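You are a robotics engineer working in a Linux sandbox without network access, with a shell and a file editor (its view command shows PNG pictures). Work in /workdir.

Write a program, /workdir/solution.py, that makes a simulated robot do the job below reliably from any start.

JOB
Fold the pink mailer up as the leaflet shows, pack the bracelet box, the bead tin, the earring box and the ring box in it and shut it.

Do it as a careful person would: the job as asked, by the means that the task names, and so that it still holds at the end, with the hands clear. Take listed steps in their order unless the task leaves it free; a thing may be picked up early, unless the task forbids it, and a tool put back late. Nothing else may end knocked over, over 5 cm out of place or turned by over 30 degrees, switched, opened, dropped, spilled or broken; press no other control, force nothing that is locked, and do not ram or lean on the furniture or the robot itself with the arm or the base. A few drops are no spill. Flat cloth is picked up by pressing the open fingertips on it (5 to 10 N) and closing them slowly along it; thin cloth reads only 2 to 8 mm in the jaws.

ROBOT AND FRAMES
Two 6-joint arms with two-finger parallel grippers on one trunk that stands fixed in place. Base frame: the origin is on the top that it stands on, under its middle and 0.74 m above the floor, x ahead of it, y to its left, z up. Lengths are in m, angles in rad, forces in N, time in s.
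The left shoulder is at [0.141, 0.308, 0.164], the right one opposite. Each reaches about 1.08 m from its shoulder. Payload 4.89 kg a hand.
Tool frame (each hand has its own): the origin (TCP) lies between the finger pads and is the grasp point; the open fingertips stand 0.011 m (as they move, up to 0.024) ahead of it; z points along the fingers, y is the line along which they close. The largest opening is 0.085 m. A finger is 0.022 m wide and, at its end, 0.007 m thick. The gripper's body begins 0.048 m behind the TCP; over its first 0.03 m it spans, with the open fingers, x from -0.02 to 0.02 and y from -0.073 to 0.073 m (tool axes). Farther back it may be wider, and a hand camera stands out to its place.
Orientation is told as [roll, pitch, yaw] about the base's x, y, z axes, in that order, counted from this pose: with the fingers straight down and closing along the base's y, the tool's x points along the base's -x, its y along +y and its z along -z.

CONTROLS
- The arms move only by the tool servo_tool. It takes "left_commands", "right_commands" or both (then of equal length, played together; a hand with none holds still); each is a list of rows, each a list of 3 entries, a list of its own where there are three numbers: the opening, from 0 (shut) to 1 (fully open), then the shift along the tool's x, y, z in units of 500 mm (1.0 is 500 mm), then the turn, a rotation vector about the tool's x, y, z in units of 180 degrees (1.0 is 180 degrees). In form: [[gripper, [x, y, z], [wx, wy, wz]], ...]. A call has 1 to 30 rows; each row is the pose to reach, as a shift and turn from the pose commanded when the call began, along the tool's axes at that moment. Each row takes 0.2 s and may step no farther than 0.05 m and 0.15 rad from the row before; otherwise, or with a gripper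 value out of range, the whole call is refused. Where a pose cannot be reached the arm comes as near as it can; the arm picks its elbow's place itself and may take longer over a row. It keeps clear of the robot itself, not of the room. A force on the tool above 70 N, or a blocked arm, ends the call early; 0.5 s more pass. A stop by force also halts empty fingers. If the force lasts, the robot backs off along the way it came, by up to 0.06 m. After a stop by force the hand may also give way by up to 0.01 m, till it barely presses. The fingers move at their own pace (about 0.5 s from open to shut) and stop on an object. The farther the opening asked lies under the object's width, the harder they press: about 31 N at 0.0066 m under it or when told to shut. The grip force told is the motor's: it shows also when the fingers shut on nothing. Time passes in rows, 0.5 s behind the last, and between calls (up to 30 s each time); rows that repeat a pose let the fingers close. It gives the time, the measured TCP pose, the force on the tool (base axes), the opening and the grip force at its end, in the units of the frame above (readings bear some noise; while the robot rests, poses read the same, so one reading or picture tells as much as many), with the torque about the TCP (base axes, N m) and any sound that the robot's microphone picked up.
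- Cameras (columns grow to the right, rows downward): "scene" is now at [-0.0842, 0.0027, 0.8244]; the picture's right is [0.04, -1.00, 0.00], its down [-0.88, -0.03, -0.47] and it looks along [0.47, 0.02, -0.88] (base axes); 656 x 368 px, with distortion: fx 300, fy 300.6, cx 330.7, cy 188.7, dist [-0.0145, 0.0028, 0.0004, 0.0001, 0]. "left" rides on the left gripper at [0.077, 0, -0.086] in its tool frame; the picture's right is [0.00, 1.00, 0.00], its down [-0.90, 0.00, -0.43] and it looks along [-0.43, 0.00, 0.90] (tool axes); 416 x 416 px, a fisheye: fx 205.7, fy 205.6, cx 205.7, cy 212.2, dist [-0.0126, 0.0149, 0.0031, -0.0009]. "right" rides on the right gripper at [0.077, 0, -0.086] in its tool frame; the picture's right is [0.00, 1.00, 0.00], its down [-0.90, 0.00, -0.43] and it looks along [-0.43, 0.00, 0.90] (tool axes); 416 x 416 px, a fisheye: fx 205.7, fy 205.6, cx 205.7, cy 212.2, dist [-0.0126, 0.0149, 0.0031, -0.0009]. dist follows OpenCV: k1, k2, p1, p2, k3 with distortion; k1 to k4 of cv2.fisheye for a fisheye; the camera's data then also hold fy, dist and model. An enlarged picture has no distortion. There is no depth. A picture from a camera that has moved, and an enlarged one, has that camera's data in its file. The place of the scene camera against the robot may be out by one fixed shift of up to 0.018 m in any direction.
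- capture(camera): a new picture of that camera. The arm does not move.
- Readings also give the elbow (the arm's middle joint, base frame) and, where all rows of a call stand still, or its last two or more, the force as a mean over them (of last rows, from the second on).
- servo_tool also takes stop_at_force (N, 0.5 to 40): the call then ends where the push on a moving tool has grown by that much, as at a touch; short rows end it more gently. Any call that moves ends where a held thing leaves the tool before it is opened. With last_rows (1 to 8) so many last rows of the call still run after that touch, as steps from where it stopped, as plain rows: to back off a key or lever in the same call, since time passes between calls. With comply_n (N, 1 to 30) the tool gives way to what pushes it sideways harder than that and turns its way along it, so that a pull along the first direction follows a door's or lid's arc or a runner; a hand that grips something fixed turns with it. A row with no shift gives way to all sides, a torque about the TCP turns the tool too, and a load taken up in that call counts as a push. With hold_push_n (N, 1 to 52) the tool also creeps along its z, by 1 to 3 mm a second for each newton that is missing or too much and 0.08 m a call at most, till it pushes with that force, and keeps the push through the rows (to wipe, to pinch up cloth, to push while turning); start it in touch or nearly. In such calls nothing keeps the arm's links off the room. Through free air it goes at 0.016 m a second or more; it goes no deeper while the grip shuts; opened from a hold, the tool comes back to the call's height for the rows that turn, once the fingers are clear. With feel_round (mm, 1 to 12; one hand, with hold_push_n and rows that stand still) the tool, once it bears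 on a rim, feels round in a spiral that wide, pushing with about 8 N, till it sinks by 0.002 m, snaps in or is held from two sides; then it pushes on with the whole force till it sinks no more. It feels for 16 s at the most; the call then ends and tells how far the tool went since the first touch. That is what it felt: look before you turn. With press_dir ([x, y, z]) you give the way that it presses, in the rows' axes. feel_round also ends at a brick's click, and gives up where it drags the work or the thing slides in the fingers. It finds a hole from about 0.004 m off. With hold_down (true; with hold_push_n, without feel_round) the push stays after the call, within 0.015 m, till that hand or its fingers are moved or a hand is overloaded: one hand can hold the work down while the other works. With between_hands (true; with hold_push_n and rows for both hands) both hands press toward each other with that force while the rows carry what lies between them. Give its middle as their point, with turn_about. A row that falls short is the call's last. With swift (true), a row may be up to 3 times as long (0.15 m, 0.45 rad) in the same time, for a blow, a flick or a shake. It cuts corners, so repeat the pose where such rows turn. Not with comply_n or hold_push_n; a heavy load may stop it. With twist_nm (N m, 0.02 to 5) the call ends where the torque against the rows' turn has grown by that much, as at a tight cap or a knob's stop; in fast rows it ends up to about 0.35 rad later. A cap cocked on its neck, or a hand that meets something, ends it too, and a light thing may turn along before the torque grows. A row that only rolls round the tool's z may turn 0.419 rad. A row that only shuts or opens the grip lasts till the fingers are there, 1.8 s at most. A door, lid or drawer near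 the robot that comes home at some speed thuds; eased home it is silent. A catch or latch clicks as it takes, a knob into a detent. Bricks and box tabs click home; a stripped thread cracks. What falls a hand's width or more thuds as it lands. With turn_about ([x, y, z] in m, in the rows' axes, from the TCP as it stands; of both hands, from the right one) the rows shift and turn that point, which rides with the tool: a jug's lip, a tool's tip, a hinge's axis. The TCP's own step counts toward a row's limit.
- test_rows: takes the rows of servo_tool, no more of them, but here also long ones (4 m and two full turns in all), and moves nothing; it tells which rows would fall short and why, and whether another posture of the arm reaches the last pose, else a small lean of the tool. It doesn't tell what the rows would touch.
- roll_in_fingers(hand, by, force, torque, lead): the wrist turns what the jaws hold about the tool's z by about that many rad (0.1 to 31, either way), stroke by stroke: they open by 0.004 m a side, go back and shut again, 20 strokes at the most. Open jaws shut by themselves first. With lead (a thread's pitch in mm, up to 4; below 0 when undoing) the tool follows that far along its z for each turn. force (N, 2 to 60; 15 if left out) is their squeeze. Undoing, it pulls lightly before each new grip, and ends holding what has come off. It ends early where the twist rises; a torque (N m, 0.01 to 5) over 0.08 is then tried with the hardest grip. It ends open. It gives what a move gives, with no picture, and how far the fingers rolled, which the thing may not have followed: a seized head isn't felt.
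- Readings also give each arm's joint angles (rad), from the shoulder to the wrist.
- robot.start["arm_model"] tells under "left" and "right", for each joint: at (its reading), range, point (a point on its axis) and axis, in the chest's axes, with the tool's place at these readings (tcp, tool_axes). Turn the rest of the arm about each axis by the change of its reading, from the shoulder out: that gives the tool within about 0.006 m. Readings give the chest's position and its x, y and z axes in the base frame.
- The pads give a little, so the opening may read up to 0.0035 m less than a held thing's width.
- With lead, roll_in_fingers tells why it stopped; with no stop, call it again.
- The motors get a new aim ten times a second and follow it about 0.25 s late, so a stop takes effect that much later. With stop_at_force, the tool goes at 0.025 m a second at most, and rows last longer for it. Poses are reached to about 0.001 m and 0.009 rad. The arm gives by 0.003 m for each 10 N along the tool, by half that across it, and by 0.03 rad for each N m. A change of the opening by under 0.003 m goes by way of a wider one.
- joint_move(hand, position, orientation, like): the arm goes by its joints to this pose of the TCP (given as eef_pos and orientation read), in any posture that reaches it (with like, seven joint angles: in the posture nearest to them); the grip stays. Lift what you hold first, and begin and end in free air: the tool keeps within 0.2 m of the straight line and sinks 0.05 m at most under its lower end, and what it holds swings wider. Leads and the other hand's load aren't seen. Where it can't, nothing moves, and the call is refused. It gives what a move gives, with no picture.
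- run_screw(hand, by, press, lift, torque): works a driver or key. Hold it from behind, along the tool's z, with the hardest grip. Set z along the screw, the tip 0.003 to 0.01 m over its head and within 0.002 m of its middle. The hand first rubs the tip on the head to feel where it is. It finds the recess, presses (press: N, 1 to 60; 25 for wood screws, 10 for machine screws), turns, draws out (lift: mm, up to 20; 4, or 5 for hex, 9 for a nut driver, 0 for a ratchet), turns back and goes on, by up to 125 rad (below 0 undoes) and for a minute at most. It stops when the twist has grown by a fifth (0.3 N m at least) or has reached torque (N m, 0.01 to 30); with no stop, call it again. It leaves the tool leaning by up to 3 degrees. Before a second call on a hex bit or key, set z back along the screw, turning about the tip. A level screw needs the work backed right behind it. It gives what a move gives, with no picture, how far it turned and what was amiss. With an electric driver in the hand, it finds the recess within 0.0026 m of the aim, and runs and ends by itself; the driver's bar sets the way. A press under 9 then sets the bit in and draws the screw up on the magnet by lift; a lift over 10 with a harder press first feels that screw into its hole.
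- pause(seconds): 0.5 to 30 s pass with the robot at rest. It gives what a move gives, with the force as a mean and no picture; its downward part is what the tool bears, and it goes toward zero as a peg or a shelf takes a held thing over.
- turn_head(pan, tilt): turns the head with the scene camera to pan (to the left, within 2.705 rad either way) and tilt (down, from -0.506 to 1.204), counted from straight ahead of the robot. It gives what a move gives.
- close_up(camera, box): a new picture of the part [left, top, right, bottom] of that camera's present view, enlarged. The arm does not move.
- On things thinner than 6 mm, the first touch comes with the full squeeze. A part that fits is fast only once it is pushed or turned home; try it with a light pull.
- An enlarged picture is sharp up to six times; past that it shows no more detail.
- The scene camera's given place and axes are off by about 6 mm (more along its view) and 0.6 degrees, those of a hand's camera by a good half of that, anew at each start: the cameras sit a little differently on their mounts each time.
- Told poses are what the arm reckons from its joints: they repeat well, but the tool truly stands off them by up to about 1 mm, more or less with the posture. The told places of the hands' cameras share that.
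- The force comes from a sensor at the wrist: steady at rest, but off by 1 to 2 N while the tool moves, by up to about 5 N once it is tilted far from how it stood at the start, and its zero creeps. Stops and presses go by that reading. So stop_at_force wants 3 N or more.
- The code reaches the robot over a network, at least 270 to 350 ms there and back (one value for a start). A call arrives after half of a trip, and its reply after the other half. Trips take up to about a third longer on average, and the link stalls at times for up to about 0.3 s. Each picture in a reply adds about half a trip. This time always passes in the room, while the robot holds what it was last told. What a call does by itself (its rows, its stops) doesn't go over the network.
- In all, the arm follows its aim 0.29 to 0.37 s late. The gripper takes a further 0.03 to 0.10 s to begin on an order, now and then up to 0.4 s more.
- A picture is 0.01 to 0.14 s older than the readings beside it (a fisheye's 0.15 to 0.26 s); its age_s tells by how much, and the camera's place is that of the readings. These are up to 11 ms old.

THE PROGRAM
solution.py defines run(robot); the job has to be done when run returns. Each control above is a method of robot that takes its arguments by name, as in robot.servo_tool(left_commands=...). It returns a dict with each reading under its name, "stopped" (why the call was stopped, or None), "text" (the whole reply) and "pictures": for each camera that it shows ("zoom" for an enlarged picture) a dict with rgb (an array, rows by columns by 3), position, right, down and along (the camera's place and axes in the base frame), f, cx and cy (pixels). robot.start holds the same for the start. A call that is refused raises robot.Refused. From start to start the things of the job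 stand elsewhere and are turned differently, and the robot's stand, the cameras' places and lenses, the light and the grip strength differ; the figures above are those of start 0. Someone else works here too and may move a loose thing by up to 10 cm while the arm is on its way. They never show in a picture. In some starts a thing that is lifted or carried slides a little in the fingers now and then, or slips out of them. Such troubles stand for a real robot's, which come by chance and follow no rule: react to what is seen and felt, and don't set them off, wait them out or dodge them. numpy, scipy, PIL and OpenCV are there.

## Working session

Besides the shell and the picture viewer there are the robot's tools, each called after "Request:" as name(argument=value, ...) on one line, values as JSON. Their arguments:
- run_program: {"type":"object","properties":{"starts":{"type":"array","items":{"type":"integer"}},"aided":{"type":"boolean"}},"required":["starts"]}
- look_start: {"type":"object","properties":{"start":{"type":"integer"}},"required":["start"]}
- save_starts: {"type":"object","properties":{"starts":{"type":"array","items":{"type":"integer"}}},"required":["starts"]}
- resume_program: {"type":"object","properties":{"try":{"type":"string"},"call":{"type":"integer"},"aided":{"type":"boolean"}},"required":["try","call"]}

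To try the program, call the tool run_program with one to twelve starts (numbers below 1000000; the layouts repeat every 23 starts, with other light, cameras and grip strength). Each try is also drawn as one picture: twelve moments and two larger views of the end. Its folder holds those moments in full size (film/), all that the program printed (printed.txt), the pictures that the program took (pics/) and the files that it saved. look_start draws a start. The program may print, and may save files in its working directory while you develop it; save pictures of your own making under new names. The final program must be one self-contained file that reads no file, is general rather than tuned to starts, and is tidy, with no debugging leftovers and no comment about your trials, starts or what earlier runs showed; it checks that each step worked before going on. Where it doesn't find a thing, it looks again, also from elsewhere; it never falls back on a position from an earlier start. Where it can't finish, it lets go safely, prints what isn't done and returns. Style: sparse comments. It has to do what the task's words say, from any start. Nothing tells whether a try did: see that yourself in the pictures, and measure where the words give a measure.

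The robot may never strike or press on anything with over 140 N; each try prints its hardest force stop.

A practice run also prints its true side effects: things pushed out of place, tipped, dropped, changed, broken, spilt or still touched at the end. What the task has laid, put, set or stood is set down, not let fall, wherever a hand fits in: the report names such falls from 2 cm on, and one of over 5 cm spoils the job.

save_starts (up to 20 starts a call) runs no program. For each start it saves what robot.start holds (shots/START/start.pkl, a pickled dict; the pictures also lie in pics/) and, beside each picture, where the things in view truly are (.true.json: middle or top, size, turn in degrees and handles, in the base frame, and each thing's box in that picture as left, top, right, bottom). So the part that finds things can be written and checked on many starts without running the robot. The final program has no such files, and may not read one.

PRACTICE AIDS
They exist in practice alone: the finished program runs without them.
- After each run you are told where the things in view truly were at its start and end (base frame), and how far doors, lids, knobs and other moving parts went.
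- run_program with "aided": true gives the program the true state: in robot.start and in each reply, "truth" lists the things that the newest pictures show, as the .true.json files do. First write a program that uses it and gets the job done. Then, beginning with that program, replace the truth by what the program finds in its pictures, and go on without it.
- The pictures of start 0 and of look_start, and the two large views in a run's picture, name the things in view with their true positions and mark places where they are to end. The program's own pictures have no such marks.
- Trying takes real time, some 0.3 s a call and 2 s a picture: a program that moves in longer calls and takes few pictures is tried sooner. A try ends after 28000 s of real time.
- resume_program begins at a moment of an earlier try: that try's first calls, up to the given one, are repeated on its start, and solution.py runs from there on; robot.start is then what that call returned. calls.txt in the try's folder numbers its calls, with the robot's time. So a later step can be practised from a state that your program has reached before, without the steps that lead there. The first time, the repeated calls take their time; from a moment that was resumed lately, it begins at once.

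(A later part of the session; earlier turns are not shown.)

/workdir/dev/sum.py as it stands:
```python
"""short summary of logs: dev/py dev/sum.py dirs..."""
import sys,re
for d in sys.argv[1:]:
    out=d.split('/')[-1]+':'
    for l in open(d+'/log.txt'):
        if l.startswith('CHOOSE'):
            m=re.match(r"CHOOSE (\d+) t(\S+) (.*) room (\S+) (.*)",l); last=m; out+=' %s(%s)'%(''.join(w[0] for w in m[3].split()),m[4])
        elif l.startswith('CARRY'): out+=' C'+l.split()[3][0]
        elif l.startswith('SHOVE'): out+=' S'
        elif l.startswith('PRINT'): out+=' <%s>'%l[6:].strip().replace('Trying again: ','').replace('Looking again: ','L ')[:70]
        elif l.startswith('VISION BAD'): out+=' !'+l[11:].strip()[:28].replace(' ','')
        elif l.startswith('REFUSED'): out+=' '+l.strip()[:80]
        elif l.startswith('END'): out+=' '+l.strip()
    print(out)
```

Request:
run_program(starts=[167,170,172,174,178,179,182,181,161,169,177,180], aided=true)

```text
start 167: the program ran to its end; ended at 1106 s after 494 calls; force stops 0; side effects: none; picture: runs/047_start167/film.png
truly, at the start (base frame, m): pink mailer middle [0.098, 0.136, 0.001], turned -87.0 degrees; bracelet box middle [0.371, -0.264, 0.016], turned -98.0 degrees; pink mailer inside top [0.102, 0.136, 0.002], turned -87.0 degrees; bead tin middle [0.295, -0.256, 0.017], turned -101.0 degrees; earring box middle [0.215, -0.249, 0.017], turned -92.0 degrees; ring box middle [0.135, -0.241, 0.017], turned -100.0 degrees; mailer leaflet middle [0.477, 0.163, 0.133], turned -88.0 degrees; purple beaded t-shirt middle [0.584, -0.201, 0.034], its own corners (two of the hem, then the upper outer ends) [[0.505, -0.209, 0.001], [0.576, -0.197, 0.001], [0.633, -0.298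, 0.001], [0.53, -0.125, 0.001]], the middle of its top edge [0.671, -0.225, 0.008], 20% lying open; pink mailer right lid wing middle [0.276, 0.043, 0.001], turned to 0.0 degrees (shut 90.0, open 0.0); pink mailer tuck flap middle [0.353, 0.147, 0.001], turned to -0.0 degrees (shut 90.0, open 0.0); pink mailer lid middle [0.271, 0.144, 0.001], turned to -0.0 degrees (shut 90.0, open 0.0); pink mailer right back ear middle [0.188, 0.032, 0.001], turned to 0.0 degrees (shut 90.0, open 0.0); order tray middle [0.25, -0.252, 0.006], turned -96.0 degrees; pink mailer back wall middle [0.185, 0.14, 0.001], turned to -0.0 degrees (shut 90.0, open 0.0); pink mailer left lid wing middle [0.267, 0.244, 0.001], turned to 0.0 degrees (shut 90.0, open 0.0)
truly, at the end (base frame, m): pink mailer inside top [0.221, -0.039, 0.002], turned -90.0 degrees; teal beaded t-shirt middle [0.576, 0.501, 0.034], its own corners (two of the hem, then the upper outer ends) [[0.655, 0.509, 0.001], [0.584, 0.497, 0.001], [0.527, 0.599, 0.001], [0.63, 0.426, 0.001]], the middle of its top edge [0.489, 0.525, 0.008], 20% lying open; mailer leaflet middle [0.516, 0.164, 0.133], turned -87.0 degrees; order tray middle [0.25, -0.252, 0.006], turned -96.0 degrees
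truly, parts that move: pink mailer right lid wing turns from 90 (shut) to 0 (open) degrees: 0 at the start, 0 to 170.6 on the way, 90.1 at the end; pink mailer tuck flap turns from 90 (shut) to 0 (open) degrees: -0 at the start, -1.3 to 105.1 on the way, 86.8 at the end; pink mailer lid turns from 90 (shut) to 0 (open) degrees: -0 at the start, -63.7 to 92.6 on the way, 92.6 at the end; pink mailer right back ear turns from 90 (shut) to 0 (open) degrees: 0 at the start, -14.3 to 147.6 on the way, 89.5 at the end; pink mailer back wall turns from 90 (shut) to 0 (open) degrees: -0 at the start, -0 to 145 on the way, 89.3 at the end; pink mailer left lid wing turns from 90 (shut) to 0 (open) degrees: 0 at the start, 0 to 172 on the way, 91.2 at the end; pink mailer left back ear turns from 90 (shut) to 0 (open) degrees: 0 at the start, -14.3 to 145.6 on the way, 89.5 at the end; pink mailer left outer wall turns from 90 (shut) to 0 (open) degrees: -0 at the start, -0 to 90.4 on the way, 89.6 at the end
The mailer is folded, packed and shut.

start 170: the program ran to its end; ended at 1184 s after 508 calls; force stops 0; side effects: none; picture: runs/047_start170/film.png
truly, at the start (base frame, m): pink mailer middle [0.045, 0.18, 0.001], turned -87.0 degrees; bracelet box middle [0.199, -0.238, 0.016], turned 41.0 degrees; pink mailer inside top [0.049, 0.18, 0.002], turned -87.0 degrees; bead tin middle [0.252, -0.294, 0.017], turned 38.0 degrees; earring box middle [0.307, -0.352, 0.017], turned 47.0 degrees; ring box middle [0.362, -0.41, 0.017], turned 39.0 degrees; mailer leaflet middle [0.482, 0.166, 0.133], turned -99.0 degrees; purple beaded t-shirt middle [0.584, -0.201, 0.034], its own corners (two of the hem, then the upper outer ends) [[0.505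, -0.209, 0.001], [0.576, -0.197, 0.001], [0.633, -0.298, 0.001], [0.53, -0.125, 0.001]], the middle of its top edge [0.671, -0.225, 0.008], 20% lying open
truly, at the end (base frame, m): pink mailer middle [0.194, -0.045, 0.001], turned -84.0 degrees; pink mailer inside top [0.198, -0.044, 0.002], turned -84.0 degrees; mailer leaflet middle [0.482, 0.166, 0.133], turned -99.0 degrees; teal beaded t-shirt middle [0.576, 0.501, 0.034], its own corners (two of the hem, then the upper outer ends) [[0.655, 0.509, 0.001], [0.584, 0.497, 0.001], [0.527, 0.599, 0.001], [0.63, 0.426, 0.001]], the middle of its top edge [0.489, 0.525, 0.008], 20% lying open; order tray middle [0.283, -0.327, 0.006], turned 43.0 degrees
truly, parts that move: pink mailer lid turns from 90 (shut) to 0 (open) degrees: -0 at the start, -63.2 to 92.6 on the way, 92.6 at the end; pink mailer back wall turns from 90 (shut) to 0 (open) degrees: -0 at the start, -0 to 145 on the way, 89.2 at the end; pink mailer right lid wing turns from 90 (shut) to 0 (open) degrees: 0 at the start, 0 to 172 on the way, 91.5 at the end; pink mailer right back ear turns from 90 (shut) to 0 (open) degrees: 0 at the start, -14.4 to 147.1 on the way, 89.5 at the end; pink mailer tuck flap turns from 90 (shut) to 0 (open) degrees: -0 at the start, -1.3 to 109.6 on the way, 86.9 at the end; pink mailer left lid wing turns from 90 (shut) to 0 (open) degrees: 0 at the start, 0 to 170.9 on the way, 90.8 at the end; pink mailer left back ear turns from 90 (shut) to 0 (open) degrees: 0 at the start, -14.4 to 146.7 on the way, 89.5 at the end; pink mailer right outer wall turns from 90 (shut) to 0 (open) degrees: -0 at the start, -0 to 90.4 on the way, 89.6 at the end
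Trying again: the ring box slipped from the fingers
Trying again: the ring box has moved
The mailer is folded, packed and shut.

start 172: the program ran to its end; ended at 994 s after 435 calls; force stops 0; side effects: none; picture: runs/047_start172/film.png
truly, at the start (base frame, m): pink mailer middle [0.094, 0.168, 0.001], turned -83.0 degrees; bracelet box middle [0.074, -0.21, 0.016], turned 96.0 degrees; pink mailer inside top [0.098, 0.168, 0.002], turned -83.0 degrees; bead tin middle [0.15, -0.2, 0.017], turned 93.0 degrees; earring box middle [0.229, -0.189, 0.017], turned 102.0 degrees; ring box middle [0.309, -0.179, 0.017], turned 94.0 degrees; mailer leaflet middle [0.477, 0.128, 0.133], turned -89.0 degrees; purple beaded t-shirt middle [0.584, -0.201, 0.034], its own corners (two of the hem, then the upper outer ends) [[0.505, -0.209, 0.001], [0.576, -0.197, 0.001], [0.633, -0.298, 0.001], [0.53, -0.125, 0.001]], the middle of its top edge [0.671, -0.225, 0.008], 20% lying open; pink mailer tuck flap middle [0.348, 0.197, 0.001], turned to -0.0 degrees (shut 90.0, open 0.0); pink mailer right lid wing middle [0.278, 0.088, 0.001], turned to 0.0 degrees (shut 90.0, open 0.0)
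truly, at the end (base frame, m): pink mailer middle [0.214, 0.126, 0.001], turned -113.0 degrees; pink mailer inside top [0.218, 0.125, 0.002], turned -113.0 degrees; teal beaded t-shirt middle [0.576, 0.501, 0.034], its own corners (two of the hem, then the upper outer ends) [[0.655, 0.509, 0.001], [0.584, 0.497, 0.001], [0.527, 0.599, 0.001], [0.63, 0.426, 0.001]], the middle of its top edge [0.489, 0.525, 0.008], 20% lying open; pink mailer left wall top middle [0.247, 0.203, 0.063], turned to 90.2 degrees (shut 90.0, open 0.0); mailer leaflet middle [0.477, 0.128, 0.133], turned -89.0 degrees; pink mailer left outer wall middle [0.248, 0.205, 0.032], turned to 89.6 degrees (shut 90.0, open 0.0); pink mailer left lid wing middle [0.246, 0.196, 0.038], turned to 91.9 degrees (shut 90.0, open 0.0); pink mailer left inner wall middle [0.246, 0.2, 0.033], turned to 89.1 degrees (shut 90.0, open 0.0)
truly, parts that move: pink mailer tuck flap turns from 90 (shut) to 0 (open) degrees: -0 at the start, -4.8 to 109.7 on the way, 86 at the end; pink mailer right lid wing turns from 90 (shut) to 0 (open) degrees: 0 at the start, 0 to 172 on the way, 92.1 at the end; pink mailer left lid wing turns from 90 (shut) to 0 (open) degrees: 0 at the start, 0 to 172 on the way, 91.9 at the end; pink mailer left back ear turns from 90 (shut) to 0 (open) degrees: 0 at the start, -0.2 to 147.2 on the way, 89.5 at the end; pink mailer lid turns from 90 (shut) to 0 (open) degrees: -0 at the start, -56.1 to 93.4 on the way, 93.3 at the end; pink mailer back wall turns from 90 (shut) to 0 (open) degrees: -0 at the start, -0 to 145.2 on the way, 88.5 at the end; pink mailer left outer wall turns from 90 (shut) to 0 (open) degrees: -0 at the start, -0.1 to 90.4 on the way, 89.6 at the end;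 pink mailer left wall top turns from 90 (shut) to 0 (open) degrees: 0 at the start, 0 to 100.6 on the way, 90.2 at the end
The mailer is folded, packed and shut.

start 174: the program ran to its end; ended at 1068 s after 465 calls; force stops 0; side effects: none; picture: runs/047_start174/film.png
truly, at the start (base frame, m): pink mailer middle [0.044, 0.156, 0.001], turned -96.0 degrees; bracelet box middle [0.33, -0.282, 0.016], turned -95.0 degrees; pink mailer inside top [0.048, 0.156, 0.002], turned -96.0 degrees; bead tin middle [0.253, -0.278, 0.017], turned -98.0 degrees; earring box middle [0.173, -0.274, 0.017], turned -89.0 degrees; ring box middle [0.093, -0.27, 0.017], turned -97.0 degrees; mailer leaflet middle [0.479, 0.149, 0.133], turned -99.0 degrees; purple beaded t-shirt middle [0.584, -0.201, 0.034], its own corners (two of the hem, then the upper outer ends) [[0.505, -0.209, 0.001], [0.576, -0.197, 0.001], [0.633, -0.298, 0.001], [0.53, -0.125, 0.001]], the middle of its top edge [0.671, -0.225, 0.008], 20% lying open; pink mailer tuck flap middle [0.299, 0.131, 0.001], turned to -0.0 degrees (shut 90.0, open 0.0); pink mailer right lid wing middle [0.208, 0.039, 0.001], turned to 0.0 degrees (shut 90.0, open 0.0); order tray middle [0.208, -0.276, 0.006], turned -93.0 degrees; pink mailer lid middle [0.216, 0.139, 0.001], turned to -0.0 degrees (shut 90.0, open 0.0)
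truly, at the end (base frame, m): pink mailer inside top [0.197, 0.162, 0.002], turned -86.0 degrees; teal beaded t-shirt middle [0.576, 0.501, 0.034], its own corners (two of the hem, then the upper outer ends) [[0.655, 0.509, 0.001], [0.584, 0.497, 0.001], [0.527, 0.599, 0.001], [0.63, 0.426, 0.001]], the middle of its top edge [0.489, 0.525, 0.008], 20% lying open; mailer leaflet middle [0.48, 0.149, 0.133], turned -99.0 degrees; pink mailer left wall top middle [0.188, 0.246, 0.063], turned to 87.9 degrees (shut 90.0, open 0.0); pink mailer left lid wing middle [0.188, 0.239, 0.038], turned to 89.9 degrees (shut 90.0, open 0.0); pink mailer left outer wall middle [0.188, 0.248, 0.032], turned to 89.6 degrees (shut 90.0, open 0.0); pink mailer left inner wall middle [0.188, 0.243, 0.033], turned to 91.4 degrees (shut 90.0, open 0.0); order tray middle [0.217, -0.276, 0.006], turned -92.0 degrees
truly, parts that move: pink mailer tuck flap turns from 90 (shut) to 0 (open) degrees: -0 at the start, -0 to 111.9 on the way, 88.5 at the end; pink mailer right lid wing turns from 90 (shut) to 0 (open) degrees: 0 at the start, -0.2 to 172 on the way, 91.2 at the end; pink mailer lid turns from 90 (shut) to 0 (open) degrees: -0 at the start, -60.2 to 91.1 on the way, 91.1 at the end; pink mailer back wall turns from 90 (shut) to 0 (open) degrees: -0 at the start, -0 to 141.6 on the way, 90.9 at the end; pink mailer left lid wing turns from 90 (shut) to 0 (open) degrees: 0 at the start, 0 to 169.7 on the way, 89.9 at the end; pink mailer left back ear turns from 90 (shut) to 0 (open) degrees: 0 at the start, -7.6 to 147.1 on the way, 89.5 at the end; pink mailer right back ear turns from 90 (shut) to 0 (open) degrees: 0 at the start, -7.6 to 145.5 on the way, 89.5 at the end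; pink mailer left outer wall turns from 90 (shut) to 0 (open) degrees: -0 at the start, -0 to 90.4 on the way, 89.6 at the end
Trying again: the left hand missed the earring box
The mailer is folded, packed and shut.

start 178: the program ran to its end; ended at 1193 s after 502 calls; force stops 0; side effects: none; picture: runs/047_start178/film.png
truly, at the start (base frame, m): pink mailer middle [0.071, 0.172, 0.001], turned -111.0 degrees; bracelet box middle [0.057, -0.227, 0.016], turned 91.0 degrees; pink mailer inside top [0.075, 0.171, 0.002], turned -111.0 degrees; bead tin middle [0.134, -0.222, 0.017], turned 88.0 degrees; earring box middle [0.214, -0.218, 0.017], turned 97.0 degrees; ring box middle [0.293, -0.213, 0.017], turned 89.0 degrees; mailer leaflet middle [0.478, 0.119, 0.133], turned -107.0 degrees; purple beaded t-shirt middle [0.584, -0.201, 0.034], its own corners (two of the hem, then the upper outer ends) [[0.505, -0.209, 0.001], [0.576, -0.197, 0.001], [0.633, -0.298, 0.001], [0.53, -0.125, 0.001]], the middle of its top edge [0.671, -0.225, 0.008], 20% lying open; pink mailer tuck flap middle [0.31, 0.082, 0.001], turned to -0.0 degrees (shut 90.0, open 0.0)
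truly, at the end (base frame, m): pink mailer middle [0.2, 0.179, 0.001], turned -81.0 degrees; pink mailer inside top [0.204, 0.179, 0.002], turned -81.0 degrees; teal beaded t-shirt middle [0.576, 0.501, 0.034], its own corners (two of the hem, then the upper outer ends) [[0.655, 0.509, 0.001], [0.584, 0.497, 0.001], [0.527, 0.599, 0.001], [0.63, 0.426, 0.001]], the middle of its top edge [0.489, 0.525, 0.008], 20% lying open; pink mailer left wall top middle [0.187, 0.262, 0.063], turned to 88.8 degrees (shut 90.0, open 0.0); mailer leaflet middle [0.479, 0.119, 0.133], turned -107.0 degrees; pink mailer left outer wall middle [0.187, 0.264, 0.032], turned to 89.6 degrees (shut 90.0, open 0.0); pink mailer left inner wall middle [0.188, 0.259, 0.033], turned to 90.5 degrees (shut 90.0, open 0.0); pink mailer back wall middle [0.256, 0.187, 0.032], turned to 88.1 degrees (shut 90.0, open 0.0); pink mailer lid middle [0.203, 0.179, 0.061], turned to 93.7 degrees (shut 90.0, open 0.0)
truly, parts that move: pink mailer tuck flap turns from 90 (shut) to 0 (open) degrees: -0 at the start, -1.3 to 106.6 on the way, 85.6 at the end; pink mailer left back ear turns from 90 (shut) to 0 (open) degrees: 0 at the start, -18.2 to 148.4 on the way, 89.5 at the end; pink mailer back wall turns from 90 (shut) to 0 (open) degrees: -0 at the start, -0 to 145.8 on the way, 88.1 at the end; pink mailer left lid wing turns from 90 (shut) to 0 (open) degrees: 0 at the start, 0 to 172 on the way, 91.4 at the end; pink mailer left outer wall turns from 90 (shut) to 0 (open) degrees: -0 at the start, -0 to 90.4 on the way, 89.6 at the end; pink mailer lid turns from 90 (shut) to 0 (open) degrees: -0 at the start, -65.7 to 93.7 on the way, 93.7 at the end; pink mailer left wall top turns from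 90 (shut) to 0 (open) degrees: 0 at the start, 0 to 95 on the way, 88.8 at the end; pink mailer left inner wall turns from 90 (shut) to 0 (open) degrees: 0 at the start, 0 to 109.4 on the way, 90.5 at the end
The mailer is folded, packed and shut.

start 179: the program ran to its end; ended at 1008 s after 457 calls; force stops 0; side effects: none; picture: runs/047_start179/film.png
truly, at the start (base frame, m): pink mailer middle [0.078, 0.163, 0.001], turned -60.0 degrees; bracelet box middle [0.1, -0.24, 0.016], turned 111.0 degrees; pink mailer inside top [0.081, 0.165, 0.002], turned -60.0 degrees; bead tin middle [0.171, -0.209, 0.017], turned 108.0 degrees; earring box middle [0.244, -0.178, 0.017], turned 117.0 degrees; ring box middle [0.318, -0.146, 0.017], turned 109.0 degrees; mailer leaflet middle [0.47, 0.182, 0.133], turned -78.0 degrees; purple beaded t-shirt middle [0.584, -0.201, 0.034], its own corners (two of the hem, then the upper outer ends) [[0.505, -0.209, 0.001], [0.576, -0.197, 0.001], [0.633, -0.298, 0.001], [0.53, -0.125, 0.001]], the middle of its top edge [0.671, -0.225, 0.008], 20% lying open; third right window handle middle [0.779, -0.435, 0.587], turned to 0.0 degrees (shut 0.0, open 90.0); teal beaded t-shirt middle [0.576, 0.501, 0.034], its own corners (two of the hem, then the upper outer ends) [[0.655, 0.509, 0.001], [0.584, 0.497, 0.001], [0.527, 0.599, 0.001], [0.63, 0.426, 0.001]], the middle of its top edge [0.489, 0.525, 0.008], 20% lying open; pink mailer right lid wing middle [0.279, 0.163, 0.001], turned to 0.0 degrees (shut 90.0, open 0.0); order tray middle [0.212, -0.192, 0.006], turned 113.0 degrees; pink mailer tuck flap middle [0.3, 0.291, 0.001], turned to -0.0 degrees (shut 90.0, open 0.0)
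truly, at the end (base frame, m): pink mailer middle [0.245, 0.038, 0.001], turned -100.0 degrees; pink mailer inside top [0.249, 0.037, 0.002], turned -100.0 degrees; mailer leaflet middle [0.47, 0.182, 0.133], turned -78.0 degrees; teal beaded t-shirt middle [0.576, 0.501, 0.034], its own corners (two of the hem, then the upper outer ends) [[0.655, 0.509, 0.001], [0.584, 0.497, 0.001], [0.527, 0.599, 0.001], [0.63, 0.426, 0.001]], the middle of its top edge [0.489, 0.525, 0.008], 20% lying open
truly, parts that move: third right window handle turns from 0 (shut) to 90 (open) degrees: 0 at the start, 0 to 0 on the way, 0 at the end; pink mailer right lid wing turns from 90 (shut) to 0 (open) degrees: 0 at the start, 0 to 172 on the way, 93.8 at the end; pink mailer tuck flap turns from 90 (shut) to 0 (open) degrees: -0 at the start, -1.2 to 110.5 on the way, 89 at the end; pink mailer lid turns from 90 (shut) to 0 (open) degrees: -0 at the start, -62.2 to 90.6 on the way, 90.6 at the end; pink mailer back wall turns from 90 (shut) to 0 (open) degrees: -0 at the start, -0 to 144.5 on the way, 91.2 at the end; pink mailer left lid wing turns from 90 (shut) to 0 (open) degrees: 0 at the start, 0 to 172 on the way, 90.8 at the end; pink mailer left back ear turns from 90 (shut) to 0 (open) degrees: 0 at the start, -13.3 to 146.7 on the way, 89.5 at the end; pink mailer right back ear turns from 90 (shut) to 0 (open) degrees: 0 at the start, -13.3 to 147.8 on the way, 89.5 at the end
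The mailer is folded, packed and shut.

start 182: the program ran to its end; ended at 1193 s after 514 calls; force stops 0; side effects: none; picture: runs/047_start182/film.png
truly, at the start (base frame, m): pink mailer middle [0.073, 0.159, 0.001], turned -81.0 degrees; bracelet box middle [0.15, -0.289, 0.016], turned 83.0 degrees; pink mailer inside top [0.077, 0.159, 0.002], turned -81.0 degrees; bead tin middle [0.226, -0.297, 0.017], turned 80.0 degrees; earring box middle [0.306, -0.304, 0.017], turned 89.0 degrees; ring box middle [0.386, -0.312, 0.017], turned 81.0 degrees; mailer leaflet middle [0.456, 0.127, 0.133], turned -99.0 degrees; pink mailer right lid wing middle [0.26, 0.086, 0.001], turned to 0.0 degrees (shut 90.0, open 0.0); purple beaded t-shirt middle [0.584, -0.201, 0.034], its own corners (two of the hem, then the upper outer ends) [[0.505, -0.209, 0.001], [0.576, -0.197, 0.001], [0.633, -0.298, 0.001], [0.53, -0.125, 0.001]], the middle of its top edge [0.671, -0.225, 0.008], 20% lying open; pink mailer right back ear middle [0.174, 0.065, 0.001], turned to 0.0 degrees (shut 90.0, open 0.0); pink mailer tuck flap middle [0.325, 0.199, 0.001], turned to -0.0 degrees (shut 90.0, open 0.0); pink mailer lid middle [0.243, 0.186, 0.001], turned to -0.0 degrees (shut 90.0, open 0.0); pink mailer right inner wall middle [0.101, -0.022, 0.001], turned to 0.0 degrees (shut 90.0, open 0.0); order tray middle [0.271, -0.301, 0.006], turned 85.0 degrees; pink mailer right wall top middle [0.096, 0.01, 0.001], turned to 0.0 degrees (shut 90.0, open 0.0); pink mailer right outer wall middle [0.091, 0.043, 0.001], turned to -0.0 degrees (shut 90.0, open 0.0)
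truly, at the end (base frame, m): pink mailer inside top [0.175, 0.157, 0.002], turned -93.0 degrees; teal beaded t-shirt middle [0.576, 0.501, 0.034], its own corners (two of the hem, then the upper outer ends) [[0.655, 0.509, 0.001], [0.584, 0.497, 0.001], [0.527, 0.599, 0.001], [0.63, 0.426, 0.001]], the middle of its top edge [0.489, 0.525, 0.008], 20% lying open; order tray middle [0.281, -0.3, 0.006], turned 86.0 degrees; pink mailer left wall top middle [0.176, 0.241, 0.063], turned to 94.2 degrees (shut 90.0, open 0.0); mailer leaflet middle [0.457, 0.126, 0.133], turned -99.0 degrees; pink mailer left outer wall middle [0.176, 0.243, 0.032], turned to 89.6 degrees (shut 90.0, open 0.0); pink mailer left inner wall middle [0.176, 0.238, 0.032], turned to 85.1 degrees (shut 90.0, open 0.0)
truly, parts that move: pink mailer right lid wing turns from 90 (shut) to 0 (open) degrees: 0 at the start, 0 to 172 on the way, 91.5 at the end; pink mailer right back ear turns from 90 (shut) to 0 (open) degrees: 0 at the start, -10.9 to 147.9 on the way, 89.5 at the end; pink mailer tuck flap turns from 90 (shut) to 0 (open) degrees: -0 at the start, -0 to 114.9 on the way, 88.7 at the end; pink mailer lid turns from 90 (shut) to 0 (open) degrees: -0 at the start, -62 to 90.9 on the way, 90.9 at the end; pink mailer right inner wall turns from 90 (shut) to 0 (open) degrees: 0 at the start, 0 to 103.7 on the way, 84.3 at the end; pink mailer right wall top turns from 90 (shut) to 0 (open) degrees: 0 at the start, 0 to 101.4 on the way, 95 at the end; pink mailer right outer wall turns from 90 (shut) to 0 (open) degrees: -0 at the start, -0.1 to 90.4 on the way, 89.6 at the end; pink mailer back wall turns from 90 (shut) to 0 (open) degrees: -0 at the start, -0 to 143.3 on the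 way, 91.2 at the end
The mailer is folded, packed and shut.

start 181: the program ran to its end; ended at 1125 s after 493 calls; force stops 0; side effects: none; picture: runs/047_start181/film.png
truly, at the start (base frame, m): pink mailer middle [0.085, 0.157, 0.001], turned -73.0 degrees; bracelet box middle [0.235, -0.159, 0.016], turned -3.0 degrees; pink mailer inside top [0.089, 0.158, 0.002], turned -73.0 degrees; bead tin middle [0.234, -0.236, 0.017], turned -6.0 degrees; earring box middle [0.233, -0.316, 0.017], turned 3.0 degrees; ring box middle [0.232, -0.396, 0.017], turned -5.0 degrees; mailer leaflet middle [0.48, 0.18, 0.133], turned -94.0 degrees; purple beaded t-shirt middle [0.584, -0.201, 0.034], its own corners (two of the hem, then the upper outer ends) [[0.505, -0.209, 0.001], [0.576, -0.197, 0.001], [0.633, -0.298, 0.001], [0.53, -0.125, 0.001]], the middle of its top edge [0.671, -0.225, 0.008], 20% lying open; pink mailer right lid wing middle [0.281, 0.113, 0.001], turned to 0.0 degrees (shut 90.0, open 0.0)
truly, at the end (base frame, m): pink mailer inside top [0.237, 0.003, 0.002], turned -97.0 degrees; mailer leaflet middle [0.48, 0.18, 0.133], turned -94.0 degrees; teal beaded t-shirt middle [0.576, 0.501, 0.034], its own corners (two of the hem, then the upper outer ends) [[0.655, 0.509, 0.001], [0.584, 0.497, 0.001], [0.527, 0.599, 0.001], [0.63, 0.426, 0.001]], the middle of its top edge [0.489, 0.525, 0.008], 20% lying open; order tray middle [0.233, -0.282, 0.006], turned -1.0 degrees
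truly, parts that move: pink mailer right lid wing turns from 90 (shut) to 0 (open) degrees: 0 at the start, 0 to 172 on the way, 91.5 at the end; pink mailer back wall turns from 90 (shut) to 0 (open) degrees: -0 at the start, -0.1 to 144 on the way, 91.2 at the end; pink mailer lid turns from 90 (shut) to 0 (open) degrees: -0 at the start, -62.9 to 90.5 on the way, 90.5 at the end; pink mailer left lid wing turns from 90 (shut) to 0 (open) degrees: 0 at the start, 0 to 172 on the way, 91.9 at the end; pink mailer left back ear turns from 90 (shut) to 0 (open) degrees: 0 at the start, -12.4 to 147.8 on the way, 89.5 at the end; pink mailer tuck flap turns from 90 (shut) to 0 (open) degrees: -0 at the start, -0.1 to 111.1 on the way, 89.2 at the end; pink mailer right back ear turns from 90 (shut) to 0 (open) degrees: 0 at the start, -12.4 to 148.2 on the way, 89.5 at the end; pink mailer left outer wall turns from 90 (shut) to 0 (open) degrees: -0 at the start, -0 to 90.4 on the way, 89.6 at the end
The mailer is folded, packed and shut.

start 161: the program ran to its end; ended at 918 s after 407 calls; force stops 0; side effects: none; picture: runs/047_start161/film.png
truly, at the start (base frame, m): pink mailer middle [0.221, -0.152, 0.001], turned 120.0 degrees; bracelet box middle [0.246, 0.276, 0.016], turned -80.0 degrees; pink mailer inside top [0.217, -0.154, 0.002], turned 120.0 degrees; bead tin middle [0.17, 0.26, 0.017], turned -83.0 degrees; earring box middle [0.092, 0.244, 0.017], turned -74.0 degrees; ring box middle [0.014, 0.227, 0.017], turned -82.0 degrees; pink mailer front wall middle [0.295, -0.109, 0.001], turned to 0.0 degrees (shut 90.0, open 0.0); pink mailer right front ear middle [0.24, -0.016, 0.001], turned to -0.0 degrees (shut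 90.0, open 0.0); pink mailer left front ear middle [0.349, -0.203, 0.001], turned to -0.0 degrees (shut 90.0, open 0.0); pink mailer right outer wall middle [0.162, -0.051, 0.001], turned to -0.0 degrees (shut 90.0, open 0.0); pink mailer right wall top middle [0.145, -0.022, 0.001], turned to 0.0 degrees (shut 90.0, open 0.0); pink mailer right inner wall middle [0.128, 0.006, 0.001], turned to 0.0 degrees (shut 90.0, open 0.0); pink mailer left outer wall middle [0.28, -0.253, 0.001], turned to -0.0 degrees (shut 90.0, open 0.0)
truly, at the end (base frame, m): pink mailer inside top [0.267, -0.156, 0.002], turned -84.0 degrees; pink mailer right wall top middle [0.273, -0.24, 0.063], turned to 92.0 degrees (shut 90.0, open 0.0); pink mailer right lid wing middle [0.271, -0.233, 0.039], turned to 91.3 degrees (shut 90.0, open 0.0); pink mailer right outer wall middle [0.273, -0.242, 0.032], turned to 89.6 degrees (shut 90.0, open 0.0); pink mailer right inner wall middle [0.272, -0.237, 0.032], turned to 87.3 degrees (shut 90.0, open 0.0); pink mailer lid middle [0.263, -0.157, 0.062], turned to 89.9 degrees (shut 90.0, open 0.0); pink mailer back wall middle [0.318, -0.15, 0.032], turned to 91.2 degrees (shut 90.0, open 0.0)
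truly, parts that move: pink mailer front wall turns from 90 (shut) to 0 (open) degrees: 0 at the start, 0 to 147.8 on the way, 89.1 at the end; pink mailer right front ear turns from 90 (shut) to 0 (open) degrees: -0 at the start, -24.1 to 146.5 on the way, 89.5 at the end; pink mailer left front ear turns from 90 (shut) to 0 (open) degrees: -0 at the start, -24.1 to 146.2 on the way, 89.5 at the end; pink mailer right outer wall turns from 90 (shut) to 0 (open) degrees: -0 at the start, -0 to 90.4 on the way, 89.6 at the end; pink mailer right wall top turns from 90 (shut) to 0 (open) degrees: 0 at the start, 0 to 100.1 on the way, 92 at the end; pink mailer right inner wall turns from 90 (shut) to 0 (open) degrees: 0 at the start, 0 to 107.3 on the way, 87.3 at the end; pink mailer left outer wall turns from 90 (shut) to 0 (open) degrees: -0 at the start, -0.1 to 90.4 on the way, 89.6 at the end; pink mailer left wall top turns from 90 (shut) to 0 (open) degrees: 0 at the start, 0 to 88.7 on the way, 87.7 at the end
The mailer is folded, packed and shut.

start 169: the program ran to its end; ended at 1034 s after 448 calls; force stops 1, the hardest at 77 N; side effects: none; picture: runs/047_start169/film.png
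truly, at the start (base frame, m): pink mailer middle [0.234, -0.122, 0.001], turned 89.0 degrees; bracelet box middle [0.261, 0.361, 0.016], turned -18.0 degrees; pink mailer inside top [0.23, -0.122, 0.002], turned 89.0 degrees; bead tin middle [0.24, 0.287, 0.018], turned -21.0 degrees; earring box middle [0.217, 0.21, 0.018], turned -12.0 degrees; ring box middle [0.195, 0.134, 0.018], turned -20.0 degrees; pink mailer right front ear middle [0.321, -0.015, 0.001], turned to -0.0 degrees (shut 90.0, open 0.0); pink mailer front wall middle [0.321, -0.123, 0.001], turned to -0.0 degrees (shut 90.0, open 0.0); pink mailer right outer wall middle [0.236, -0.005, 0.001], turned to 0.1 degrees (shut 90.0, open 0.0); pink mailer right wall top middle [0.236, 0.028, 0.001], turned to -0.1 degrees (shut 90.0, open 0.0); pink mailer right inner wall middle [0.236, 0.061, 0.001], turned to -0.1 degrees (shut 90.0, open 0.0); pink mailer left front ear middle [0.318, -0.231, 0.001], turned to -0.0 degrees (shut 90.0, open 0.0); order tray middle [0.227, 0.244, 0.007], turned -16.0 degrees; pink mailer right back ear middle [0.15, -0.013, 0.001], turned to 0.0 degrees (shut 90.0, open 0.0); pink mailer left outer wall middle [0.233, -0.239, 0.001], turned to -0.0 degrees (shut 90.0, open 0.0); pink mailer back wall middle [0.147, -0.121, 0.001], turned to 0.0 degrees (shut 90.0, open 0.0)
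truly, at the end (base frame, m): pink mailer inside top [0.259, -0.167, 0.002], turned -88.0 degrees; pink mailer right wall top middle [0.258, -0.251, 0.063], turned to 91.0 degrees (shut 90.0, open 0.0); pink mailer right lid wing middle [0.257, -0.244, 0.038], turned to 91.5 degrees (shut 90.0, open 0.0); pink mailer right outer wall middle [0.258, -0.253, 0.032], turned to 89.6 degrees (shut 90.0, open 0.0); pink mailer right inner wall middle [0.258, -0.248, 0.032], turned to 88.3 degrees (shut 90.0, open 0.0); pink mailer lid middle [0.255, -0.167, 0.061], turned to 90.9 degrees (shut 90.0, open 0.0); pink mailer back wall middle [0.311, -0.165, 0.032], turned to 91.2 degrees (shut 90.0, open 0.0)
truly, parts that move: pink mailer right front ear turns from 90 (shut) to 0 (open) degrees: -0 at the start, -22.4 to 149.1 on the way, 89.5 at the end; pink mailer front wall turns from 90 (shut) to 0 (open) degrees: -0 at the start, -0 to 147.3 on the way, 89.1 at the end; pink mailer right outer wall turns from 90 (shut) to 0 (open) degrees: 0.1 at the start, -0.1 to 90.4 on the way, 89.6 at the end; pink mailer right wall top turns from 90 (shut) to 0 (open) degrees: -0.1 at the start, -0.2 to 102.1 on the way, 91 at the end; pink mailer right inner wall turns from 90 (shut) to 0 (open) degrees: -0.1 at the start, -0.1 to 94.7 on the way, 88.3 at the end; pink mailer left front ear turns from 90 (shut) to 0 (open) degrees: -0 at the start, -22.4 to 147.7 on the way, 89.5 at the end; pink mailer right back ear turns from 90 (shut) to 0 (open) degrees: 0 at the start, -14.7 to 151.9 on the way, 89.5 at the end; pink mailer left outer wall turns from 90 (shut) to 0 (open) degrees: -0 at the start, -0 to 90.4 on the way, 89.6 at the end
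Trying again: a move was stopped in row 10 (right hand): the force on the tool passed its limit at 77 N (the readings are from after the stop); the commanded pose is now the measured one
Trying again: the bead tin has moved
Trying again: the earring box has moved
Trying again: the ring box has moved
The mailer is folded, packed and shut.

start 177: the program ran to its end; ended at 914 s after 411 calls; force stops 0; side effects: none; picture: runs/047_start177/film.png
truly, at the start (base frame, m): pink mailer middle [0.237, -0.131, 0.001], turned 103.0 degrees; bracelet box middle [0.283, 0.395, 0.016], turned -11.0 degrees; pink mailer inside top [0.233, -0.132, 0.002], turned 103.0 degrees; bead tin middle [0.272, 0.319, 0.017], turned -14.0 degrees; earring box middle [0.259, 0.24, 0.017], turned -5.0 degrees; ring box middle [0.247, 0.161, 0.017], turned -13.0 degrees; pink mailer front wall middle [0.321, -0.112, 0.001], turned to 0.0 degrees (shut 90.0, open 0.0); pink mailer right front ear middle [0.296, -0.006, 0.001], turned to -0.0 degrees (shut 90.0, open 0.0); pink mailer left front ear middle [0.344, -0.217, 0.001], turned to -0.0 degrees (shut 90.0, open 0.0); pink mailer right outer wall middle [0.211, -0.017, 0.001], turned to -0.0 degrees (shut 90.0, open 0.0); pink mailer right wall top middle [0.203, 0.016, 0.001], turned to 0.0 degrees (shut 90.0, open 0.0); pink mailer left outer wall middle [0.263, -0.245, 0.001], turned to -0.0 degrees (shut 90.0, open 0.0); pink mailer right inner wall middle [0.196, 0.048, 0.001], turned to 0.0 degrees (shut 90.0, open 0.0)
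truly, at the end (base frame, m): pink mailer middle [0.257, -0.16, 0.001], turned -85.0 degrees; pink mailer inside top [0.261, -0.16, 0.002], turned -85.0 degrees; pink mailer right wall top middle [0.264, -0.244, 0.063], turned to 90.3 degrees (shut 90.0, open 0.0); pink mailer right lid wing middle [0.267, -0.236, 0.038], turned to 91.7 degrees (shut 90.0, open 0.0); pink mailer right outer wall middle [0.265, -0.246, 0.032], turned to 89.6 degrees (shut 90.0, open 0.0); pink mailer right inner wall middle [0.264, -0.241, 0.033], turned to 89.0 degrees (shut 90.0, open 0.0); order tray middle [0.265, 0.274, 0.006], turned -9.0 degrees; pink mailer lid middle [0.261, -0.16, 0.061], turned to 93.9 degrees (shut 90.0, open 0.0); pink mailer back wall middle [0.314, -0.155, 0.032], turned to 87.7 degrees (shut 90.0, open 0.0)
truly, parts that move: pink mailer front wall turns from 90 (shut) to 0 (open) degrees: 0 at the start, 0 to 146.6 on the way, 89.8 at the end; pink mailer right front ear turns from 90 (shut) to 0 (open) degrees: -0 at the start, -20.3 to 146.6 on the way, 89.5 at the end; pink mailer left front ear turns from 90 (shut) to 0 (open) degrees: -0 at the start, -20.3 to 147.5 on the way, 89.5 at the end; pink mailer right outer wall turns from 90 (shut) to 0 (open) degrees: -0 at the start, -0 to 90.4 on the way, 89.6 at the end; pink mailer right wall top turns from 90 (shut) to 0 (open) degrees: 0 at the start, 0 to 101.5 on the way, 90.3 at the end; pink mailer left outer wall turns from 90 (shut) to 0 (open) degrees: -0 at the start, -0.1 to 90.4 on the way, 89.6 at the end; pink mailer right inner wall turns from 90 (shut) to 0 (open) degrees: 0 at the start, 0 to 107.6 on the way, 89 at the end; pink mailer right back ear turns from 90 (shut) to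 0 (open) degrees: 0 at the start, -14.4 to 147.1 on the way, 89.5 at the end
The mailer is folded, packed and shut.

start 180: the program ran to its end; ended at 927 s after 413 calls; force stops 0; side effects: none; picture: runs/047_start180/film.png
truly, at the start (base frame, m): pink mailer middle [0.217, -0.123, 0.001], turned 87.0 degrees; bracelet box middle [0.213, 0.387, 0.016], turned -1.0 degrees; pink mailer inside top [0.213, -0.123, 0.002], turned 87.0 degrees; bead tin middle [0.214, 0.31, 0.017], turned -4.0 degrees; earring box middle [0.215, 0.23, 0.017], turned 5.0 degrees; ring box middle [0.215, 0.15, 0.017], turned -3.0 degrees; pink mailer right front ear middle [0.308, -0.02, 0.001], turned to -0.0 degrees (shut 90.0, open 0.0); pink mailer front wall middle [0.303, -0.128, 0.001], turned to 0.0 degrees (shut 90.0, open 0.0); pink mailer right outer wall middle [0.224, -0.007, 0.001], turned to -0.0 degrees (shut 90.0, open 0.0); pink mailer right wall top middle [0.226, 0.027, 0.001], turned to 0.0 degrees (shut 90.0, open 0.0); pink mailer right inner wall middle [0.228, 0.059, 0.001], turned to 0.0 degrees (shut 90.0, open 0.0); pink mailer left front ear middle [0.296, -0.236, 0.001], turned to -0.0 degrees (shut 90.0, open 0.0); pink mailer right back ear middle [0.138, -0.01, 0.001], turned to 0.0 degrees (shut 90.0, open 0.0); pink mailer left outer wall middle [0.21, -0.24, 0.001], turned to -0.0 degrees (shut 90.0, open 0.0)
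truly, at the end (base frame, m): pink mailer middle [0.286, -0.16, 0.001], turned -88.0 degrees; pink mailer inside top [0.29, -0.16, 0.002], turned -88.0 degrees; pink mailer right wall top middle [0.289, -0.244, 0.063], turned to 94.0 degrees (shut 90.0, open 0.0); pink mailer right lid wing middle [0.292, -0.237, 0.038], turned to 90.7 degrees (shut 90.0, open 0.0); pink mailer right outer wall middle [0.289, -0.246, 0.032], turned to 89.6 degrees (shut 90.0, open 0.0); pink mailer right inner wall middle [0.289, -0.241, 0.032], turned to 85.4 degrees (shut 90.0, open 0.0); pink mailer lid middle [0.289, -0.16, 0.061], turned to 94.2 degrees (shut 90.0, open 0.0); pink mailer back wall middle [0.343, -0.158, 0.032], turned to 87.9 degrees (shut 90.0, open 0.0); order tray middle [0.214, 0.265, 0.006], turned 1.0 degrees
truly, parts that move: pink mailer right front ear turns from 90 (shut) to 0 (open) degrees: -0 at the start, -21.6 to 148.3 on the way, 89.5 at the end; pink mailer front wall turns from 90 (shut) to 0 (open) degrees: 0 at the start, 0 to 147 on the way, 89.7 at the end; pink mailer right outer wall turns from 90 (shut) to 0 (open) degrees: -0 at the start, -0 to 90.4 on the way, 89.6 at the end; pink mailer right wall top turns from 90 (shut) to 0 (open) degrees: 0 at the start, 0 to 98.6 on the way, 94 at the end; pink mailer right inner wall turns from 90 (shut) to 0 (open) degrees: 0 at the start, 0 to 108.4 on the way, 85.4 at the end; pink mailer left front ear turns from 90 (shut) to 0 (open) degrees: -0 at the start, -21.6 to 145.2 on the way, 89.5 at the end; pink mailer right back ear turns from 90 (shut) to 0 (open) degrees: 0 at the start, -14.6 to 146.6 on the way, 89.5 at the end; pink mailer left outer wall turns from 90 (shut) to 0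 (open) degrees: -0 at the start, -0.1 to 90.4 on the way, 89.6 at the end
Trying again: the right hand missed the bead tin
The mailer is folded, packed and shut.
```

```bash
cd /workdir; dev/py dev/sum.py runs/047_start*; grep -H "TRUTH moved" runs/047_start*/log.txt | grep -v "box\|tin" | cut -c1-170; grep -H "leant\|forearm\|elbow" runs/047_start*/log.txt | cut -c1-200 | head -30
```

```text
047_start161: fw(25) bw(-20) Cr bw(15) rfe(9) lbe(12) lfe(12) rbe(-20) Cr rbe(15) low(17) row(17) liw(18) riw(16) rw(16) lw(23) t(25) bb(12) bt(23) eb(25) rb(25) l(-20) Cr l(14) <The mailer is folded, packed and shut.> END 405 t908/3101/81
047_start167: fw(-20) S fw(-1) fw(-10) Cr bw(-20) Cr bw(13) rbe(-20) Cr rbe(22) rfe(24) lbe(-20) Cr lbe(23) lfe(12) low(19) row(-20) Cr row(17) liw(-20) Cr liw(21) riw(-20) Cr riw(8) rw(25) lw(-20) Cr lw(25) t(24) bb(13) bt(25) eb(25) rb(25) l(-10) Cr l(22) <The mailer is folded, packed and shut.> END 492 t1096/3518/109
047_start169: fw(25) bw(-20) Cr bw(15) lbe(23) lfe(24) rbe(-20) Cr rbe(18) rfe(11) row(10) low(-20) Cr low(20) liw(19) riw(20) rw(21) lw(25) t(25) bb(16) <a move was stopped in row 10 (right hand): the force on the tool passe> bb(16) bt(25) <the bead tin has moved> bt(25) eb(25) <the earring box has moved> eb(25) rb(25) <the ring box has moved> rb(25) l(-20) Cr l(14) <The mailer is folded, packed and shut.> END 446 t1023/3347/81
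047_start170: !thing fw(-16) S fw(7) bw(-20) Cr bw(-4) Cr bw(16) rbe(-20) Cr rbe(25) rfe(8) lbe(-20) Cr lbe(16) lfe(12) low(16) row(-20) Cr row(12) liw(-20) Cr liw(15) riw(-20) Cr riw(15) rw(25) lw(-20) Cr lw(25) t(25) bb(15) bt(25) eb(25) rb(25) <the ring box slipped from the fingers> !thing !thing rb(0) Cl rb(19) <the ring box has moved> rb(16) l(10) <The mailer is folded, packed and shut.> END 506 t1174/3643/124
047_start172: !leaflet fw(-20) S fw(-10) fw(-10) bw(-20) Cr bw(10) rbe(-20) Cr rbe(21) rfe(20) lbe(-20) Cr lbe(22) lfe(18) low(23) row(-20) Cr row(20) riw(5) liw(-20) Cr liw(25) rw(25) lw(25) t(24) bb(14) bt(25) eb(25) rb(25) l(3) <The mailer is folded, packed and shut.> END 433 t984/3237/73
047_start174: fw(-20) S fw(4) bw(5) rbe(-20) Cr rbe(25) rfe(8) lbe(-20) Cr lbe(17) lfe(7) low(7) row(-20) Cr row(18) liw(-20) Cr liw(17) riw(-20) Cr riw(16) rw(10) lw(25) t(24) bb(15) bt(25) eb(25) <the left hand missed the earring box> eb(25) rb(22) l(-20) Cr l(24) <The mailer is folded, packed and shut.> END 463 t1058/3471/82
047_start177: fw(25) bw(-12) Cr bw(16) lbe(25) lfe(25) rbe(-20) Cr rbe(21) rfe(25) row(25) low(-20) Cr low(17) liw(17) riw(16) rw(16) lw(25) t(25) bb(13) bt(25) eb(25) rb(25) l(-20) Cr l(13) <The mailer is folded, packed and shut.> END 409 t904/3123/83
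047_start178: fw(-10) S fw(2) Cr fw(-8) Cr fw(-2) bw(-20) Cr bw(7) rbe(-20) Cr rbe(17) rfe(13) lbe(-20) Cr lbe(6) lfe(-20) Cr lfe(14) low(13) row(-20) Cr row(14) liw(3) riw(-20) Cr riw(15) rw(12) lw(25) t(24) bb(15) bt(25) eb(25) rb(25) l(-20) Cr l(25) <The mailer is folded, packed and shut.> END 500 t1183/3739/126
047_start179: !leaflet fw(-20) S fw(15) bw(-20) Cr bw(17) rbe(-20) Cr rbe(25) rfe(7) lbe(-20) Cr lbe(20) lfe(18) low(20) row(-20) Cr row(15) liw(-20) Cr liw(19) riw(-20) Cr riw(9) rw(24) lw(25) t(24) bb(15) bt(25) eb(25) rb(25) l(-11) Cr l(22) <The mailer is folded, packed and shut.> END 455 t999/3342/78
047_start180: fw(25) bw(-20) Cr bw(17) lbe(18) lfe(19) rbe(-20) Cr rbe(16) rfe(25) row(25) low(-20) Cr low(15) liw(16) riw(9) rw(15) lw(19) t(25) bb(13) bt(25) <the right hand missed the bead tin> bt(25) eb(25) rb(25) l(25) <The mailer is folded, packed and shut.> END 411 t916/3249/76
047_start181: fw(-20) S fw(3) Cr fw(6) bw(-20) Cl bw(10) lfe(11) rbe(-20) Cr rbe(23) rfe(24) lbe(-20) Cr lbe(16) low(17) row(-20) Cr row(13) liw(-20) Cr liw(17) riw(-20) Cr riw(20) rw(24) lw(25) t(24) bb(13) bt(25) eb(25) rb(25) l(-16) Cr l(21) <The mailer is folded, packed and shut.> END 491 t1115/3568/102
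047_start182: fw(-20) S fw(-5) Cr fw(-1) bw(-20) Cr bw(3) rbe(-14) Cl rbe(17) rfe(17) lbe(-20) Cr lbe(2) lfe(-20) Cr lfe(13) low(14) row(-20) Cr row(15) liw(-20) Cr liw(21) riw(-20) Cr riw(10) lw(11) rw(25) t(24) bb(15) bt(25) eb(23) rb(25) l(-20) Cr l(19) <The mailer is folded, packed and shut.> END 512 t1183/3670/116
runs/047_start167/log.txt:    TRUTH moved mailer leaflet [477. 163. 133.] -> [516. 164. 133.] -87.0 0
runs/047_start169/log.txt:    TRUTH moved order tray [227. 244.   7.] -> [197. 243.   6.] -26.0 0
runs/047_start174/log.txt:    TRUTH moved order tray [ 208. -276.    6.] -> [ 217. -276.    6.] -92.0 0
runs/047_start182/log.txt:    TRUTH moved order tray [ 271. -301.    6.] -> [ 281. -300.    6.] 86.0 0
```

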